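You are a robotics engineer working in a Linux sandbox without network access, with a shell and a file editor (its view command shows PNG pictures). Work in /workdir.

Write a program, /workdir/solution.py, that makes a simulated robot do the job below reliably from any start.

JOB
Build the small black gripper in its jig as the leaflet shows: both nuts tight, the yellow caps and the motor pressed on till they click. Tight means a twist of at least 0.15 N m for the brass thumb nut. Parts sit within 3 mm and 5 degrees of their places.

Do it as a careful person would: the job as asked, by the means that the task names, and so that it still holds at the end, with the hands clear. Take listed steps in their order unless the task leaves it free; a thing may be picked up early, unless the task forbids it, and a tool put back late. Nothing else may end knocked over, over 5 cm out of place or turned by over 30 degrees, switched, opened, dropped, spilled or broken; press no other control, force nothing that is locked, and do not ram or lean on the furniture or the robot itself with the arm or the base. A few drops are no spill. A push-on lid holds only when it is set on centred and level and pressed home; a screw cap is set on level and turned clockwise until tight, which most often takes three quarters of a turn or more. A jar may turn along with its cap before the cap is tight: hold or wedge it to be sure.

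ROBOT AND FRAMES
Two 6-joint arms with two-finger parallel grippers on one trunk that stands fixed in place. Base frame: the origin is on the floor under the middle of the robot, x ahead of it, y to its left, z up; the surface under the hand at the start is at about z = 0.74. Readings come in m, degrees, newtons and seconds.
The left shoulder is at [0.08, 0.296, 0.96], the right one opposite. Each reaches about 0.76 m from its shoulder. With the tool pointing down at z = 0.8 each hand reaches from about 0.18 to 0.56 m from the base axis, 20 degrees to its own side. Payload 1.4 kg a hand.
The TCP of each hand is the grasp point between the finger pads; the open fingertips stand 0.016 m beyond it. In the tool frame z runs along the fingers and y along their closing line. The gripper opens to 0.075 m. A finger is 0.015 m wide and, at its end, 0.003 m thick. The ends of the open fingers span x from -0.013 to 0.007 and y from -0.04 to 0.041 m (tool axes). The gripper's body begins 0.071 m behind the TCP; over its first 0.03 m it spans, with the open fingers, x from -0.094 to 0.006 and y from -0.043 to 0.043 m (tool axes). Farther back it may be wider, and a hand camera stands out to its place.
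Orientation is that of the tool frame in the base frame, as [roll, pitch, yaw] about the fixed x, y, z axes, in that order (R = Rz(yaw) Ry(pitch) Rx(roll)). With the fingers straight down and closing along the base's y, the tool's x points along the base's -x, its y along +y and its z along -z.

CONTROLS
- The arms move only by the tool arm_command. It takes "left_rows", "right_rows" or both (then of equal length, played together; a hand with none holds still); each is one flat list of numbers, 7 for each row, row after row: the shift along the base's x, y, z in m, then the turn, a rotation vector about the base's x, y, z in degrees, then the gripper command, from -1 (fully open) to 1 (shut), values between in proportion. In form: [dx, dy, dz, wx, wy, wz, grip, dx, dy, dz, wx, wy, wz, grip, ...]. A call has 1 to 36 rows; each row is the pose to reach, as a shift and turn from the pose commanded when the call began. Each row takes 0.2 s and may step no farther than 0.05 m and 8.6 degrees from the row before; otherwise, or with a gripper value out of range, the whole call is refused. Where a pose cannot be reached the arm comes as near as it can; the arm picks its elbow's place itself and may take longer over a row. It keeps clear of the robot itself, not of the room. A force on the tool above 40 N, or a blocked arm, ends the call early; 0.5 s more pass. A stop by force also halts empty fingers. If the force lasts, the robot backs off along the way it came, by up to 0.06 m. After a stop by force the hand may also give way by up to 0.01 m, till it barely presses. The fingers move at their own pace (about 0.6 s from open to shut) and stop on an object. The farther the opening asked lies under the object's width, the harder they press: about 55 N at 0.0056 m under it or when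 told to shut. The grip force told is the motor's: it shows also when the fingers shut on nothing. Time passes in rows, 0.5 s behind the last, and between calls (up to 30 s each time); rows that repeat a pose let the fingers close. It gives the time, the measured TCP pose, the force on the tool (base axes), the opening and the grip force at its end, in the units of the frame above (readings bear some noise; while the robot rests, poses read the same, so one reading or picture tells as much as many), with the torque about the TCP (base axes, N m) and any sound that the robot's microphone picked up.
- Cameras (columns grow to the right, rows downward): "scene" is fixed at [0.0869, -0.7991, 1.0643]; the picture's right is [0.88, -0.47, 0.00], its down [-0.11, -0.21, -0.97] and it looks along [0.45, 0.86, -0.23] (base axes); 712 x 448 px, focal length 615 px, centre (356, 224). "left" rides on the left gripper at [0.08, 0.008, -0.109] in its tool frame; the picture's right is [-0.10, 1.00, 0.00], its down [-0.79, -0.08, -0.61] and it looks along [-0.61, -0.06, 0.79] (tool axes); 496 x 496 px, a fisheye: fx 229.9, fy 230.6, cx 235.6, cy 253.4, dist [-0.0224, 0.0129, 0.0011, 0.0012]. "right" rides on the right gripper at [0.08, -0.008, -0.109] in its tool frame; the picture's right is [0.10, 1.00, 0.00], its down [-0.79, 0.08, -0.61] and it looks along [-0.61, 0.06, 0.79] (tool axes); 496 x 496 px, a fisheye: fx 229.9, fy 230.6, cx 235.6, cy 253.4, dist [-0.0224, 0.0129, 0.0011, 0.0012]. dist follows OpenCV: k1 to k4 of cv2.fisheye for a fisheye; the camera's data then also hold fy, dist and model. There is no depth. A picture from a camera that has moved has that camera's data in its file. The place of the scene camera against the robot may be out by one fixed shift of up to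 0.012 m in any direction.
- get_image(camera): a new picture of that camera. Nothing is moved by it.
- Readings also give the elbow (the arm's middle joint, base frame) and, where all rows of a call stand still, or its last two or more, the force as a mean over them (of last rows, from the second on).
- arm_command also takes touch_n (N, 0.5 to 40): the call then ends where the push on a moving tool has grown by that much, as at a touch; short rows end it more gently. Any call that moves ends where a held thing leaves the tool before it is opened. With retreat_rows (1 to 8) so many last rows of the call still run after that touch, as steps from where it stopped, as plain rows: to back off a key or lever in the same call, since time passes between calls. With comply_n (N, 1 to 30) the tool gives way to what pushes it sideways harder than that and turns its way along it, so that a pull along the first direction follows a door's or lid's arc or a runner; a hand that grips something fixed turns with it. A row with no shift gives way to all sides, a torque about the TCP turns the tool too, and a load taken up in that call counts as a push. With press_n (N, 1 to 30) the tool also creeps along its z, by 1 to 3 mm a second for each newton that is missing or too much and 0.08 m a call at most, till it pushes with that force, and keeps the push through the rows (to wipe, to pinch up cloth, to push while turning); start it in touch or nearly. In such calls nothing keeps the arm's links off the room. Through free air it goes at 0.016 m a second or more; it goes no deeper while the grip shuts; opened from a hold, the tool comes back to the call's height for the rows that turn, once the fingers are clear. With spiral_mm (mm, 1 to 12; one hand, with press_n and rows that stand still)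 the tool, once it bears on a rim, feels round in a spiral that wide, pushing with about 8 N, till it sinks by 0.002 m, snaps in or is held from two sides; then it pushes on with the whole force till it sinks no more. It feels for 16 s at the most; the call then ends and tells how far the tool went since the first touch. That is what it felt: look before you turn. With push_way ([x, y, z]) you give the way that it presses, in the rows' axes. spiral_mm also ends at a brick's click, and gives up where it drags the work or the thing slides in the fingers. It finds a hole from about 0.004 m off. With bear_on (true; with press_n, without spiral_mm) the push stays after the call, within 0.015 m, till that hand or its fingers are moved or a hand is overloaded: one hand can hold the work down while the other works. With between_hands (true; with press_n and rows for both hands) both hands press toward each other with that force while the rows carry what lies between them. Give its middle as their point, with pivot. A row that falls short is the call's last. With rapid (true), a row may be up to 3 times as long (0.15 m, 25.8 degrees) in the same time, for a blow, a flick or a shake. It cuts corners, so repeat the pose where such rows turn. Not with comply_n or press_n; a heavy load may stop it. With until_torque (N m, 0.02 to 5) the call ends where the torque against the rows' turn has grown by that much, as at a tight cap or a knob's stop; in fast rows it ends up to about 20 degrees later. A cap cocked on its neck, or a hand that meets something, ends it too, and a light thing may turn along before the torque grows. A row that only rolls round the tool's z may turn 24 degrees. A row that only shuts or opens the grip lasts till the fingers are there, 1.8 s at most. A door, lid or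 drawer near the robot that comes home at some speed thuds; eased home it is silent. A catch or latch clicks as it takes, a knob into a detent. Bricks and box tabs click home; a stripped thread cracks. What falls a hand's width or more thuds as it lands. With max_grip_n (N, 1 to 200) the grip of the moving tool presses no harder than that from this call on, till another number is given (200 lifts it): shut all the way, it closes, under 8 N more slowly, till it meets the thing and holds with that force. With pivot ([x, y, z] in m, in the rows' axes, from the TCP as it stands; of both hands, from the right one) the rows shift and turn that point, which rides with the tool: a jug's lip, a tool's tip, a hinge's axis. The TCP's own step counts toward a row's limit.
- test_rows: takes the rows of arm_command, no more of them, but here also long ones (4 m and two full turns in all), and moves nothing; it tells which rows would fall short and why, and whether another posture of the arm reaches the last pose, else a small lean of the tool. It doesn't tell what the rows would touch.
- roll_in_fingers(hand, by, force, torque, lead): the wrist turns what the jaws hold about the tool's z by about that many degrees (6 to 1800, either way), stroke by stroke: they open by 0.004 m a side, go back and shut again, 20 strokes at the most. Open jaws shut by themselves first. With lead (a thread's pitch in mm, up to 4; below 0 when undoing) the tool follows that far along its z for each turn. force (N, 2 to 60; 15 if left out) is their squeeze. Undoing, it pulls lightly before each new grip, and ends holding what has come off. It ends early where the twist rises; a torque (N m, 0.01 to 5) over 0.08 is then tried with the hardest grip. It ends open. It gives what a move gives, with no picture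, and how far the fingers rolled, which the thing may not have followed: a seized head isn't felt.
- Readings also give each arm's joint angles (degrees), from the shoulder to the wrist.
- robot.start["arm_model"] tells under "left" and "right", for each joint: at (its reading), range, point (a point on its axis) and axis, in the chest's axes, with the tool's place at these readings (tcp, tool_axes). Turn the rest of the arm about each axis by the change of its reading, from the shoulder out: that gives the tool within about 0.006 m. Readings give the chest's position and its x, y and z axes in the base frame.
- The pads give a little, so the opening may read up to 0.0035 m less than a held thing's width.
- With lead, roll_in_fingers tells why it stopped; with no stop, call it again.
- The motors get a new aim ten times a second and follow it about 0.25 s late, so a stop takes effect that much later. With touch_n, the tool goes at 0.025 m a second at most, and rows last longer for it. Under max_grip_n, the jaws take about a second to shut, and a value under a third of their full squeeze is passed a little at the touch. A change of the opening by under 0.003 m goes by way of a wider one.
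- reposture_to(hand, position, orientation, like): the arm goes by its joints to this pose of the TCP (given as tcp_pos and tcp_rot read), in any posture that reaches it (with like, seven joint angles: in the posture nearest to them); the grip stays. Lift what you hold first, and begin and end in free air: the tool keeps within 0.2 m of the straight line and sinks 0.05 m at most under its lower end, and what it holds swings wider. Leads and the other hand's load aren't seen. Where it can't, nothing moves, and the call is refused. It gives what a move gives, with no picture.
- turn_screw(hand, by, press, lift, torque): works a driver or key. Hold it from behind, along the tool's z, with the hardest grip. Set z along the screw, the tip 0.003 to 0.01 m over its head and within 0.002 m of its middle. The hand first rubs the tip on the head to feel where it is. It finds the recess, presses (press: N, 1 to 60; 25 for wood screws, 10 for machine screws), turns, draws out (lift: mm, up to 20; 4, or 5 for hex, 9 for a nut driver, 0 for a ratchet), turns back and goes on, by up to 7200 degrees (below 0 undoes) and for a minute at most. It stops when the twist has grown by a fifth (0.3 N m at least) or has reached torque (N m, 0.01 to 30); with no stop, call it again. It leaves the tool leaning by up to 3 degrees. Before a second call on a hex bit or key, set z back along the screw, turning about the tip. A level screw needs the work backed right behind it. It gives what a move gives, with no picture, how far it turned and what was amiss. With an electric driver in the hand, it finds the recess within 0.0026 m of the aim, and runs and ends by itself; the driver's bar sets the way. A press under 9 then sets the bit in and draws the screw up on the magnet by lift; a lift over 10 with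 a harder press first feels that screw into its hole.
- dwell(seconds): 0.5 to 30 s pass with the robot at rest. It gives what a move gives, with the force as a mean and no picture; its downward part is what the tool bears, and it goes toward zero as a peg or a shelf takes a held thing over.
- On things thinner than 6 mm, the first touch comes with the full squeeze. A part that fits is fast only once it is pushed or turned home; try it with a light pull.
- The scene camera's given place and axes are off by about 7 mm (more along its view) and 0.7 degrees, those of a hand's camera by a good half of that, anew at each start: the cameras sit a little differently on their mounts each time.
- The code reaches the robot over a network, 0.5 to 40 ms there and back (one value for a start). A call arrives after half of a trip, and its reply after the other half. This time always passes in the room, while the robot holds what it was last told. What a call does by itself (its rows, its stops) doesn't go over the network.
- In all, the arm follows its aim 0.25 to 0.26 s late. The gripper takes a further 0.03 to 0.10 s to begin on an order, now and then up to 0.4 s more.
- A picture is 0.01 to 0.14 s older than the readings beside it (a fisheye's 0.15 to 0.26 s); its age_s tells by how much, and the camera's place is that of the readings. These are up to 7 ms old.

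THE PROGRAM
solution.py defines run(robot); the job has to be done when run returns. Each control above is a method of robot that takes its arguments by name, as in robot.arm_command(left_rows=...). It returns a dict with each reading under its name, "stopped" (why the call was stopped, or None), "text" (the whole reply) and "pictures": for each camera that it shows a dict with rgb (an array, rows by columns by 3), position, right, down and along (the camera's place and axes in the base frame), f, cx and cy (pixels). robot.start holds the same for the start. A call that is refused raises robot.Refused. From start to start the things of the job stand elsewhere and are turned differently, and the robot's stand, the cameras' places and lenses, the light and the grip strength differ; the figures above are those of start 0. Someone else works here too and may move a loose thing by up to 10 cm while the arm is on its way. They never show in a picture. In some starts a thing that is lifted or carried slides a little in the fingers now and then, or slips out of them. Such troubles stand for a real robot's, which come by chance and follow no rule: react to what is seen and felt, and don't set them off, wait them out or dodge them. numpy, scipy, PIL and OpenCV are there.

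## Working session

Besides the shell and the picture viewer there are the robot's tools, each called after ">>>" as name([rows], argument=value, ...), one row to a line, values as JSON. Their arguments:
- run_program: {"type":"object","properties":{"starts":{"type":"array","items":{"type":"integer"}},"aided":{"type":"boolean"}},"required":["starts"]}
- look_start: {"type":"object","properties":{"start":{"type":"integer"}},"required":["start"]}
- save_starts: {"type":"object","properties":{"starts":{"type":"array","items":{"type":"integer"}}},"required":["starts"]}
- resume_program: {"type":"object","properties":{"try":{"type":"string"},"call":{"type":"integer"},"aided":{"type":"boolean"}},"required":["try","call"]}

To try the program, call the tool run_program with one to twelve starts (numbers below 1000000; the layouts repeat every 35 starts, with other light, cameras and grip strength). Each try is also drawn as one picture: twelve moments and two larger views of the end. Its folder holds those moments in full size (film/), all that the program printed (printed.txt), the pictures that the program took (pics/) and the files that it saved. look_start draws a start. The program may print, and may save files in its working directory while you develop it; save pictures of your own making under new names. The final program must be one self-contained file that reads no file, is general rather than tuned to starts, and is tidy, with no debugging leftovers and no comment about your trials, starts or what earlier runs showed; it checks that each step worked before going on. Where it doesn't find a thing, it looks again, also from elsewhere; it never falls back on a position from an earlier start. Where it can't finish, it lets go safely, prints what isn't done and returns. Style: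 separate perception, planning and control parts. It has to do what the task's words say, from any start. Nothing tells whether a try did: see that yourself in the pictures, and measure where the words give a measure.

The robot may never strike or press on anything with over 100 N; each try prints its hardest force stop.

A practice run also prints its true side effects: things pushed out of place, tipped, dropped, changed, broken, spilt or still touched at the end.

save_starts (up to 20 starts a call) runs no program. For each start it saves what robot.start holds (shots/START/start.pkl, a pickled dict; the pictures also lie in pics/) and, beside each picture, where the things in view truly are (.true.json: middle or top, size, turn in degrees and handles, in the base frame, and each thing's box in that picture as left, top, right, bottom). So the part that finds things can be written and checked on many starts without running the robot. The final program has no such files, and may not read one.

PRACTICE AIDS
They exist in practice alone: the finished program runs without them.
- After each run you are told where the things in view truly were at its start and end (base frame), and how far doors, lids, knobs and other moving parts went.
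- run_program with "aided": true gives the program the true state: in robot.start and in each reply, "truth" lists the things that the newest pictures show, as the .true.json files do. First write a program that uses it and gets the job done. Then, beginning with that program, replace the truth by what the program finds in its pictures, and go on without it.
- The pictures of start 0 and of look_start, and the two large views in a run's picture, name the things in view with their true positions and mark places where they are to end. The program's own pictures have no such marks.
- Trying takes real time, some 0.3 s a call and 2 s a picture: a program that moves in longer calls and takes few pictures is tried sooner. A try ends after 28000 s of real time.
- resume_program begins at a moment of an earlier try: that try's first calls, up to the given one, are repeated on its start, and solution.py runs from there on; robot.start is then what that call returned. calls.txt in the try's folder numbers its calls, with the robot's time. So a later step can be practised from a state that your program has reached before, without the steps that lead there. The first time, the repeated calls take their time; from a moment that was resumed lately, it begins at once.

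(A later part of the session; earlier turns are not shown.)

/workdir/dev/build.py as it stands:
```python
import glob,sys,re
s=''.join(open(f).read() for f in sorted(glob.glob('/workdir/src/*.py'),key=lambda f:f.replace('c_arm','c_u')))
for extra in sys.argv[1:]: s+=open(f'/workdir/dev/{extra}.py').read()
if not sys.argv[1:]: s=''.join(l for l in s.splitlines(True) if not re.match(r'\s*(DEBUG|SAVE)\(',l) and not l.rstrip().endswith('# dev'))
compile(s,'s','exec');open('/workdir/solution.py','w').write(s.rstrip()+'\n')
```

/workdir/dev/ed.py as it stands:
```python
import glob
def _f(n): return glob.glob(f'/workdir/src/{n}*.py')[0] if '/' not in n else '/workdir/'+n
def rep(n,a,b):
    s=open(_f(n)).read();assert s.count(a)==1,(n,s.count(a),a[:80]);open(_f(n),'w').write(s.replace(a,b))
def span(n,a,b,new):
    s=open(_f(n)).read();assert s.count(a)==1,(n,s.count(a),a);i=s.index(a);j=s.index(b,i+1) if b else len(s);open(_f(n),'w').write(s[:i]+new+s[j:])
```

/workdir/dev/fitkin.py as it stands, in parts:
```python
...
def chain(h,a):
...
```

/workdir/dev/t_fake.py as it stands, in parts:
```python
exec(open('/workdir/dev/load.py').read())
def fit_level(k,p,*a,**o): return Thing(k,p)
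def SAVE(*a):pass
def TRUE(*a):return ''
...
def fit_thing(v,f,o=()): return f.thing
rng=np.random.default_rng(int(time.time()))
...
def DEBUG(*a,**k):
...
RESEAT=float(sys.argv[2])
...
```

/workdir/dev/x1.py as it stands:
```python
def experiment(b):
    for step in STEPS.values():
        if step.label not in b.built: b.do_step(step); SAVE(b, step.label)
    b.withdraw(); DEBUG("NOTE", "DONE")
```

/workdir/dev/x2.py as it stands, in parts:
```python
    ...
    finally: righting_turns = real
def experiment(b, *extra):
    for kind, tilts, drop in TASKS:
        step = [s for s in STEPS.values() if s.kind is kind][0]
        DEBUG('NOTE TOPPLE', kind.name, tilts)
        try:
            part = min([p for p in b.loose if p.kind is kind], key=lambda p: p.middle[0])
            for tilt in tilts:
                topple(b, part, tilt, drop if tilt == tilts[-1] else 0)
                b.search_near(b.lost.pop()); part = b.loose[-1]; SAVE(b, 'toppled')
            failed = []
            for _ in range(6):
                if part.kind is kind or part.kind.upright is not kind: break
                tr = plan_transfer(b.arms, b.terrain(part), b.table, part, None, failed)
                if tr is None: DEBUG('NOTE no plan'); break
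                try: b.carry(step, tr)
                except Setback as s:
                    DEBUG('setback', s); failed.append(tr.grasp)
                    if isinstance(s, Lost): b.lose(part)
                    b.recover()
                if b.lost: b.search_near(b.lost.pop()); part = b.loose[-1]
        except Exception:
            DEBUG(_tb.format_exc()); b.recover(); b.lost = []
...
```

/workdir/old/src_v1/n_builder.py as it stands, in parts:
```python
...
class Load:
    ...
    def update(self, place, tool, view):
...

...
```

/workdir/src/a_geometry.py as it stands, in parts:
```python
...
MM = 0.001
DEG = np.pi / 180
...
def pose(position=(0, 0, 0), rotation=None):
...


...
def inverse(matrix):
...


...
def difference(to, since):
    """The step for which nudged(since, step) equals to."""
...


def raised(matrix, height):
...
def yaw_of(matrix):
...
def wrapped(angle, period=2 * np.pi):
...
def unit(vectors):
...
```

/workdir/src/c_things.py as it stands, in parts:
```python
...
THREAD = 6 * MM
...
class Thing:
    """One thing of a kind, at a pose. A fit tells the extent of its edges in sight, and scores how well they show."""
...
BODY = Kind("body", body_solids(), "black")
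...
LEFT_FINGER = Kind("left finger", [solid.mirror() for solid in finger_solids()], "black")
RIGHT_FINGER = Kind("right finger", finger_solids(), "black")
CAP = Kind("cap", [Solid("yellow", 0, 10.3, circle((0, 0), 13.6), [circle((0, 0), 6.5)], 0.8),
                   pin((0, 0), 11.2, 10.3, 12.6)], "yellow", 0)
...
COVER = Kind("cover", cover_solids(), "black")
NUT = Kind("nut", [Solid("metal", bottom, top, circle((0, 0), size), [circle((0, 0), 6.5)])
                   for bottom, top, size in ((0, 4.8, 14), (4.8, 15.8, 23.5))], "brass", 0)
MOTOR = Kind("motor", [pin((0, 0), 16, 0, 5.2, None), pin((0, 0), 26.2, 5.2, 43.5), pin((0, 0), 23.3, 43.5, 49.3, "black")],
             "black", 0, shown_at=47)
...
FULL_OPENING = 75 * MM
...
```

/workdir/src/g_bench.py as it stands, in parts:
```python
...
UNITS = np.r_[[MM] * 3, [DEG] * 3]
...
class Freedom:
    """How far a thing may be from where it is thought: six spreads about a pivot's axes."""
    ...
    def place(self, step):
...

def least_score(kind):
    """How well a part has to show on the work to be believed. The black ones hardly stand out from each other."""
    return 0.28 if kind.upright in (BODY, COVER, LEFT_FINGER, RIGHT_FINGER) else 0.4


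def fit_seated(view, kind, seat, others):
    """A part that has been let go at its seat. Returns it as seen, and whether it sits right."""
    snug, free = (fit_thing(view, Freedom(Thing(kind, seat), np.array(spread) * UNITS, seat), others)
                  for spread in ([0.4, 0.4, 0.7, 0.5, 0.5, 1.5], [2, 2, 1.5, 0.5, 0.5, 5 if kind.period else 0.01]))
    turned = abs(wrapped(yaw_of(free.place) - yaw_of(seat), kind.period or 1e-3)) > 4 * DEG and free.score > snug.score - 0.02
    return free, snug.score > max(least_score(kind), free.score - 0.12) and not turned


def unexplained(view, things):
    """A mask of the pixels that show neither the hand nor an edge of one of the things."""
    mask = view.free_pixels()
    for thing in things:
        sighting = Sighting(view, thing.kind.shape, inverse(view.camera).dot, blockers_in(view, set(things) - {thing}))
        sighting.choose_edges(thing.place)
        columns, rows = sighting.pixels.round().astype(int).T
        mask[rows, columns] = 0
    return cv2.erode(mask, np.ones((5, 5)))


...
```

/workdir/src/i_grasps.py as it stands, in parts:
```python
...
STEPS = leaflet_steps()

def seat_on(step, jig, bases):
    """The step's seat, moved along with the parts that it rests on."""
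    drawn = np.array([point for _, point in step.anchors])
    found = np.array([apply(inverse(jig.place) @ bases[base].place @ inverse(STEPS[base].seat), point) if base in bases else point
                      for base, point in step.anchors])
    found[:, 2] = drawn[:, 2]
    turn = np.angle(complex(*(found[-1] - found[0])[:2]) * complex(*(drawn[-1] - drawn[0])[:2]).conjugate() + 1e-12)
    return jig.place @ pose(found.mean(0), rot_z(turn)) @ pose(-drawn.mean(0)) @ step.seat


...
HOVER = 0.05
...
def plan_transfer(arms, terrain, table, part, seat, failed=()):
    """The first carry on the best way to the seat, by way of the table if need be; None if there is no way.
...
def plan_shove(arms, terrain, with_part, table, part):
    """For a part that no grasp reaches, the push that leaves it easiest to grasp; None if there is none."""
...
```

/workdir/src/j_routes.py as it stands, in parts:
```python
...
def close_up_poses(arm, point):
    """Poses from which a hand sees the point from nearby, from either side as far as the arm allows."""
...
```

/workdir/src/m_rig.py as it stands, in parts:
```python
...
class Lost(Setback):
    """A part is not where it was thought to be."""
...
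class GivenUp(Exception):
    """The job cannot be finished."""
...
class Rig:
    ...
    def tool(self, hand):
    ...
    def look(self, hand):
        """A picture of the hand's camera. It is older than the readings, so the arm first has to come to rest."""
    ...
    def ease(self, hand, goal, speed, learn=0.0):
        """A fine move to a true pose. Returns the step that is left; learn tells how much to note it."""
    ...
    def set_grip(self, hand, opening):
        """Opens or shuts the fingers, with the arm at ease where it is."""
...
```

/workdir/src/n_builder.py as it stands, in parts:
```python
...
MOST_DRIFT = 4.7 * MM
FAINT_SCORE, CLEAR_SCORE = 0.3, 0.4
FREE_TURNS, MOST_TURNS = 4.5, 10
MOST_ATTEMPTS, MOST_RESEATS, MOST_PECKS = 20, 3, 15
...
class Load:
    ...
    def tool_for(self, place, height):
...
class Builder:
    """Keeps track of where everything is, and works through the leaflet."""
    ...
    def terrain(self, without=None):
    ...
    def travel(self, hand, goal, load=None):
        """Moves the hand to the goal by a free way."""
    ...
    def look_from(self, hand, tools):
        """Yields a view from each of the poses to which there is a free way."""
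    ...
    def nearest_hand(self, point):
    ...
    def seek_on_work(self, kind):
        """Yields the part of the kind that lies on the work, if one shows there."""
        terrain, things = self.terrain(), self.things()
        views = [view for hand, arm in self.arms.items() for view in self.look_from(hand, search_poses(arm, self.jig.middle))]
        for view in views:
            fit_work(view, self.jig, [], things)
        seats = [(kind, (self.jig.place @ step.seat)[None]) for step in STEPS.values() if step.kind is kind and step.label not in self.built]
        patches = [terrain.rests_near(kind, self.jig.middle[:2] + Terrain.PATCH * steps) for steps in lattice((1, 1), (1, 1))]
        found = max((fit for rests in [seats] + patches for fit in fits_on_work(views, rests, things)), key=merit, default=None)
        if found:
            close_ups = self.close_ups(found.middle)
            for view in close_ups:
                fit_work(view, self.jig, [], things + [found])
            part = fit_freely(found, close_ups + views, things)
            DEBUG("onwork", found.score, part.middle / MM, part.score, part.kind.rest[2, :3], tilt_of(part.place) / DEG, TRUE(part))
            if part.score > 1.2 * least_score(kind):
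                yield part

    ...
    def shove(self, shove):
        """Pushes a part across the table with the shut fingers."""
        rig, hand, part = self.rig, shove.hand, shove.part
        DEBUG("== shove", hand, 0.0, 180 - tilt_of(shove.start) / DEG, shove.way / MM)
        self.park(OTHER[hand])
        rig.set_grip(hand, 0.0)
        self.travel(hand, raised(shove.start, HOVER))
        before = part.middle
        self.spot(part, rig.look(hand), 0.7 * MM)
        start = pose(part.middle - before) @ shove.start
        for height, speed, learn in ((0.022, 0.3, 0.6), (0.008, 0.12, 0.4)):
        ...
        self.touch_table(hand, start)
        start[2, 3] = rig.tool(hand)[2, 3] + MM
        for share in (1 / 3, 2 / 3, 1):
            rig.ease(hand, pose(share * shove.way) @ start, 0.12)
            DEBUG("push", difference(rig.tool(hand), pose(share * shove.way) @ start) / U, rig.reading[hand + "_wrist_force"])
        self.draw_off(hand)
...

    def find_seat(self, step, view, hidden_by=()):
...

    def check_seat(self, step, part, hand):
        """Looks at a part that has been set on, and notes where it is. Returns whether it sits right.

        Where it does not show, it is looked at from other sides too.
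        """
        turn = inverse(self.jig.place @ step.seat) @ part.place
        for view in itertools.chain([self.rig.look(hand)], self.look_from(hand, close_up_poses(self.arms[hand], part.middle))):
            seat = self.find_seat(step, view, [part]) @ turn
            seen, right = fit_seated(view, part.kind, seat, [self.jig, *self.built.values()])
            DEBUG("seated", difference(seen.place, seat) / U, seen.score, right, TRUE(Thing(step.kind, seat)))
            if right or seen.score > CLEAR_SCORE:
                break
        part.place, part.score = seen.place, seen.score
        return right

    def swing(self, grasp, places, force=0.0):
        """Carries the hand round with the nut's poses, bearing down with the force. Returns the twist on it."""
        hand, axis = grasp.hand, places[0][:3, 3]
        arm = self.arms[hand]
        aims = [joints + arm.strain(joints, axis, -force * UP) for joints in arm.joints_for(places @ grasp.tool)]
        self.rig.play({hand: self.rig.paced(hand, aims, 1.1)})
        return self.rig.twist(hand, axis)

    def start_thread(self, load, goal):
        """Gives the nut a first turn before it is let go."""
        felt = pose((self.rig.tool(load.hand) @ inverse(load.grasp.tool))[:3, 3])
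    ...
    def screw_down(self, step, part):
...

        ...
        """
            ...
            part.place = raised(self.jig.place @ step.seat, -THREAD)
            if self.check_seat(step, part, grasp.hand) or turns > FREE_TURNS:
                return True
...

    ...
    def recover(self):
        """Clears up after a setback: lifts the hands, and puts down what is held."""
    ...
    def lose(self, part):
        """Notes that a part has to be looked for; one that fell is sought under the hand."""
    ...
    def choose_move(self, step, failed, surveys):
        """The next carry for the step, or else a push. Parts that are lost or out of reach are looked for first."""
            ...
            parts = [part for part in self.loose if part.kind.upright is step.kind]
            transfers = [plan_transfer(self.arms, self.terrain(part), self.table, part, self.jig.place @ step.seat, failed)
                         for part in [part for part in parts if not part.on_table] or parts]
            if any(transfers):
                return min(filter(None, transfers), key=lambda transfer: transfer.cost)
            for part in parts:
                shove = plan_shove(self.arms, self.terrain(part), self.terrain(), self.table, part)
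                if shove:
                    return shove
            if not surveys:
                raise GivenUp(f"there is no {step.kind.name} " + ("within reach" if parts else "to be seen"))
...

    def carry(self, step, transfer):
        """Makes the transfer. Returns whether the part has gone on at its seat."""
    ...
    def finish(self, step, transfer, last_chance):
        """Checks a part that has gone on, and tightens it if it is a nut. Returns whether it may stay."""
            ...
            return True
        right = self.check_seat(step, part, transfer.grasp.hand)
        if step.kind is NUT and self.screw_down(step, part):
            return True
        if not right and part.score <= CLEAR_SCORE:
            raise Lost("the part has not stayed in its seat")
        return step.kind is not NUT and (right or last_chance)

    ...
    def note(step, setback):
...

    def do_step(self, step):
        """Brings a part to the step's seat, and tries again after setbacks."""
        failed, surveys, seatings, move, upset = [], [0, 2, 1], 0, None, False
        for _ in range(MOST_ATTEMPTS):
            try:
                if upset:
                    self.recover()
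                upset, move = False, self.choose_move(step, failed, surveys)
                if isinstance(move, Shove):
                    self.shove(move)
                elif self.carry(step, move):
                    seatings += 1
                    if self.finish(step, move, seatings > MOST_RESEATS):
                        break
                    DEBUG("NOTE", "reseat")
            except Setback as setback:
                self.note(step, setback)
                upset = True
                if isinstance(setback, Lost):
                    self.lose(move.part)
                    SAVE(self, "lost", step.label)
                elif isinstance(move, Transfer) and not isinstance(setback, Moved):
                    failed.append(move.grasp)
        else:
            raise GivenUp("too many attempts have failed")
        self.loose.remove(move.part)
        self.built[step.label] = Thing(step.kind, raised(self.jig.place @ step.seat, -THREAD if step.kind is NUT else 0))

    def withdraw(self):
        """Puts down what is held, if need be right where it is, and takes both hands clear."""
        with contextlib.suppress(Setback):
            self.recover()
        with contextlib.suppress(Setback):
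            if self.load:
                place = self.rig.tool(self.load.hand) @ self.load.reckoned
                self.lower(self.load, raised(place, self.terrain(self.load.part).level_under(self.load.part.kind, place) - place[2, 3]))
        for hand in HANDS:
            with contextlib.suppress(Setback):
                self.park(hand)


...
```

```bash
cd /workdir && cat > /tmp/e1.py <<'E'
import sys;sys.path.insert(0,'/workdir/dev')
from ed import *
span('g_bench','def least_score','def unexplained','''def least_score(kind):
    """How well a part has to show on the work to be believed. Black hardly stands out there, and metal matches many edges."""
    if kind.upright in (BODY, COVER, LEFT_FINGER, RIGHT_FINGER):
        return 0.28
    return 0.48 if kind.tone in ("steel", "brass") else 0.4


def fit_seated(view, kind, seat, others):
    """A part that has been let go at its seat. Returns it as seen, and the verdict: right, askew or unseen."""
    snug, free = (fit_thing(view, Freedom(Thing(kind, seat), np.array(spread) * UNITS, seat), others)
                  for spread in ([0.4, 0.4, 0.7, 0.5, 0.5, 1.5], [2, 2, 1.5, 0.5, 0.5, 5 if kind.period else 0.01]))
    turned = abs(wrapped(yaw_of(free.place) - yaw_of(seat), kind.period or 1e-3)) > 4 * DEG and free.score > snug.score - 0.02
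    if max(snug.score, free.score) < least_score(kind):
        return free, "unseen"
    if snug.score > max(0.28, free.score - 0.12) and not turned:
        return free, "right"
    return free, "askew" if free.score > 0.4 else "unseen"


''')
rep('n_builder','if part.score > 1.2 * least_score(kind):','if part.score > max(least_score(kind), 0.33):')
span('n_builder','    def check_seat','    def swing','''    def check_seat(self, step, part, hand):
        """Looks at a part that has been set on, and notes where it is. Returns the verdict of fit_seated.

        Where the part does not show, it is looked at from other sides too.
        """
        turn = inverse(self.jig.place @ step.seat) @ part.place
        for view in itertools.chain([self.rig.look(hand)], self.look_from(hand, close_up_poses(self.arms[hand], part.middle))):
            seat = self.find_seat(step, view, [part]) @ turn
            seen, verdict = fit_seated(view, part.kind, seat, {self.jig, *self.built.values()} - {part})
            DEBUG("seated", difference(seen.place, seat) / U, seen.score, verdict, step.label, TRUE(Thing(step.kind, seat)))
            if verdict != "unseen":
                break
        if verdict == "askew":
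            part.place = seen.place
        return verdict

    def review(self):
        """Makes sure that the parts which nothing holds down are still in their seats. Returns whether all are."""
        for label, part in reversed(list(self.built.items())):
            if is_exposed(label, self.built) and self.check_seat(STEPS[label], part, self.nearest_hand(self.jig.middle)) == "unseen":
                self.note(STEPS[label], "the part has come out of its seat")
                self.lost.append(self.built.pop(label))
        return not self.lost

''')
rep('n_builder','''            if self.check_seat(step, part, grasp.hand) or turns''','''            if self.check_seat(step, part, grasp.hand) == "right" or turns''')
rep('n_builder','''        right = self.check_seat(step, part, transfer.grasp.hand)
''','''        verdict = self.check_seat(step, part, transfer.grasp.hand)
''')
rep('n_builder','''        if not right and part.score <= CLEAR_SCORE:
''','''        if verdict == "unseen":
''')
rep('n_builder','(right or last_chance)','(verdict == "right" or last_chance)')
rep('n_builder','FAINT_SCORE, CLEAR_SCORE = 0.3, 0.4','FAINT_SCORE = 0.3\nRISKY_COST = 20')
span('n_builder','            transfers = [plan_transfer','            if not surveys','''            transfers = [plan_transfer(self.arms, self.terrain(part), self.table, part, self.jig.place @ step.seat, failed)
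                         for part in [part for part in parts if not part.on_table] or parts]
            move = min(filter(None, transfers), key=lambda transfer: transfer.cost, default=None)
            if not move or move.cost > RISKY_COST:
                shoves = (plan_shove(self.arms, self.terrain(part), self.terrain(), self.table, part) for part in parts)
                move = next(filter(None, shoves), move)
            if move:
                return move
''')
span('n_builder','    def do_step','    def withdraw','''    def do_step(self, step):
        """Brings a part to the step's seat, and tries again after setbacks. Breaks off if an earlier part has come out."""
        failed, surveys, seatings, move = [], [0, 2, 1], 0, None
        upset, doubtful = False, step.kind is COVER
        for _ in range(MOST_ATTEMPTS):
            try:
                if upset:
                    self.recover()
                upset, move = False, self.choose_move(step, failed, surveys)
                if isinstance(move, Shove):
                    self.shove(move)
                    continue
                if doubtful and move.final and not self.review():
                    return
                if self.carry(step, move):
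                    seatings += 1
                    if self.finish(step, move, seatings > MOST_RESEATS):
                        self.loose.remove(move.part)
                        self.built[step.label] = Thing(step.kind, raised(self.jig.place @ step.seat, -THREAD * (step.kind is NUT)))
                        return
                    DEBUG("NOTE", "reseat")
            except Setback as setback:
                self.note(step, setback)
                upset = doubtful = True
                if isinstance(setback, Lost):
                    self.lose(move.part)
                    SAVE(self, "lost", step.label)
                elif isinstance(move, Transfer) and not isinstance(setback, Moved):
                    failed.append(move.grasp)
        raise GivenUp("too many attempts have failed")

    def build(self):
        """Works through the leaflet, and goes back to any step whose part has come out again."""
        for _ in range(len(STEPS) + MOST_REPAIRS):
            to_do = [step for step in STEPS.values() if step.label not in self.built]
            if to_do:
                self.do_step(to_do[0])
                SAVE(self, to_do[0].label)
            elif self.review():
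                return
        raise GivenUp("parts keep coming out of their seats")

''')
rep('n_builder','''        for step in STEPS.values():
            builder.do_step(step)
''','''        builder.build()
''')
rep('n_builder','''        start[2, 3] = rig.tool(hand)[2, 3] + MM
        for share in (1 / 3, 2 / 3, 1):
            rig.ease(hand, pose(share * shove.way) @ start, 0.12)
''','''        start[2, 3] = rig.tool(hand)[2, 3]
        for share in np.linspace(0.2, 1, 5):
            rig.ease(hand, pose(share * shove.way) @ start, 0.1, 0.5)
''')
rep('i_grasps','''def seat_on(''','''def is_exposed(label, built):
    """Whether the step's part could be knocked out of its seat, given the labels of all steps that are done."""
    held = {base for other in built for base, _ in STEPS[other].anchors} | ({"sensor", "pinion"} if "cover" in built else set())
    return label not in held and STEPS[label].kind not in (CAP, COVER, NUT, MOTOR)


def seat_on(''')
open('/workdir/dev/x1.py','w').write('''def experiment(b, *extra):
    try:
        if extra: b.recover()
        b.build(); DEBUG("NOTE", "DONE")
    finally: b.withdraw()
''')
open('/workdir/dev/x3.py','w').write('''DROPS = {"body": 1, "left gear link": 1, "right gear link": 2, "cover": 2, "motor": 1}
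UNTIL = {"left idler link"}
def experiment(b, *extra):
    real = Builder.insert; rng = np.random.default_rng(int(b.jig.place[0, 3] * 1e6))
    def insert(self, step, load, drawn):
        if step.label in UNTIL: raise GivenUp("end of test")
        if DROPS.get(step.label):
            DROPS[step.label] -= 1
            way = (load.part.place[:3, 3] - drawn[:3, 3]) * (1, 1, 0); off = unit(way) * rng.uniform(0, 0.09)
            self.travel(load.hand, load.tool_for(pose(off) @ drawn, HOVER), load)
            self.rig.set_grip(load.hand, min(load.grasp.width + 0.02, FULL_OPENING)); DEBUG("NOTE DROP", off / MM)
            raise Lost("dropped")
        real(self, step, load, drawn)
    Builder.insert = insert
    try:
        if extra: b.recover()
        b.build(); DEBUG("NOTE", "DONE")
    finally: b.withdraw()
''')
E
python /tmp/e1.py; cat dev/t_fake.py; grep -n "CLEAR_SCORE" src/*.py
```

```text
exec(open('/workdir/dev/load.py').read())
def fit_level(k,p,*a,**o): return Thing(k,p)
def SAVE(*a):pass
def TRUE(*a):return ''
def fit_work(v,j,bases,o): return bases
def fit_thing(v,f,o=()): return f.thing
rng=np.random.default_rng(int(time.time()))
def fit_seated(v,k,s,o): return Thing(k,s),rng.random()>RESEAT
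_pick=Builder.pick
def pick(s,tr):
    s.rig.opening=lambda h:max(s.rig.grip[h],tr.grasp.width if h==tr.grasp.hand else 0);return _pick(s,tr)
Builder.pick=pick
_sd=Builder.screw_down
def sd(s,*a):
    global RESEAT
    s.rig.opening=lambda h:max(s.rig.grip[h],.023);r,RESEAT=RESEAT,0;ok=_sd(s,*a);RESEAT=r;return ok
Builder.screw_down=sd
Rig.has_heard=lambda s,w:w=='snap'
Rig.twist=lambda s,h,p:0.5
def DEBUG(*a,**k):
    global last
    if a and a[0]=='==': last=a
    if a and (a[0]=='setback' or a[0]=='==' and a[-1]>9 or a[0]=='stroke' and a[-1]<100): print('  ',*[round(x,1) if isinstance(x,float) else x for x in a[1:]],end=';')
RESEAT=float(sys.argv[2])
for n in sys.argv[3:]:
    b=Builder(Fake(0));t0=time.time()
    if '_' in n: s=state(n,1);b.jig,b.loose,b.table,b.surroundings=s.jig,s.loose,s.table,s.surroundings;arms=s.arms
    else:
        arms,views,jig,P=survey(int(n));b.jig,b.loose=jig,P;b.table,b.surroundings=survey_surroundings(views[:12],Terrain.COARSE,P+[jig])
    for h in HANDS: b.arms[h].errors=arms[h].errors
    for p in b.loose:
        if rng.random()<float(sys.argv[1]):
            room=b.terrain(p).room(b.table)
            for _ in range(50):
                d=rot_z(rng.uniform(0,7))@(rng.uniform(.03,.1),0,0);m=p.middle+d
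                if room[Terrain.COARSE.cells(m)]>p.kind.shape.radius+.01 and m[0]>.21 and min(length((m-a.base)[:2]) for a in arms.values())<.68: p.place=pose(d)@p.place;break
    print(n,end=':')
    try:
        for st in STEPS.values(): b.do_step(st)
        b.withdraw()
    except Exception as e: print(' FAIL',repr(e),last,[p.middle for p in b.loose if p.kind is st.kind],end='')
    print(' sim %.0f cpu %.0f'%(b.rig.robot.t,time.time()-t0),flush=True)
```

```bash
cd /workdir && cat > /tmp/e1.py <<'E'
import sys;sys.path.insert(0,'/workdir/dev')
from ed import *
rep('dev/t_fake.py','rng.random()>RESEAT','"right" if rng.random()>RESEAT else "askew"')
rep('dev/t_fake.py','        for st in STEPS.values(): b.do_step(st)\n','        b.build()\n')
rep('dev/t_fake.py',',[p.middle for p in b.loose if p.kind is st.kind]','')
rep('dev/t_fake.py','Builder.pick=pick\n','Builder.pick=pick\nBuilder.search_near=lambda s,p:(s.loose.append(p),print(" near",p.kind.name,end=";"))\n')
rep('dev/t_fake.py',"a[0]=='==' and a[-1]>9","a[0]=='==' and a[-1]>9")
rep('dev/x3.py','''UNTIL = {"left idler link"}''','''UNTIL = {}''')
rep('dev/x3.py','''    def insert(self''','''    keep = rng.choice(list(DROPS), 3, replace=False, p=[.12, .16, .22, .3, .2]); DROPS.update({k: int(k in keep) for k in DROPS})
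    def insert(self''')
E
python /tmp/e1.py; python dev/t_fake.py 0 0.1 032_start32 032_start30; python dev/build.py x3 harness; python -m pyflakes solution.py 2>/dev/null | head
```

```text
032_start32:Traceback (most recent call last):
  File "/workdir/dev/t_fake.py", line 40, in <module>
    b.build()
    ~~~~~~~^^
  File "/workdir/src/n_builder.py", line 624, in build
    for _ in range(len(STEPS) + MOST_REPAIRS):
                                ^^^^^^^^^^^^
NameError: name 'MOST_REPAIRS' is not defined. Did you mean: 'MOST_RESEATS'?

During handling of the above exception, another exception occurred:

Traceback (most recent call last):
  File "/workdir/dev/t_fake.py", line 42, in <module>
    except Exception as e: print(' FAIL',repr(e),last,end='')
                                                 ^^^^
NameError: name 'last' is not defined. Did you mean: 'list'?
```

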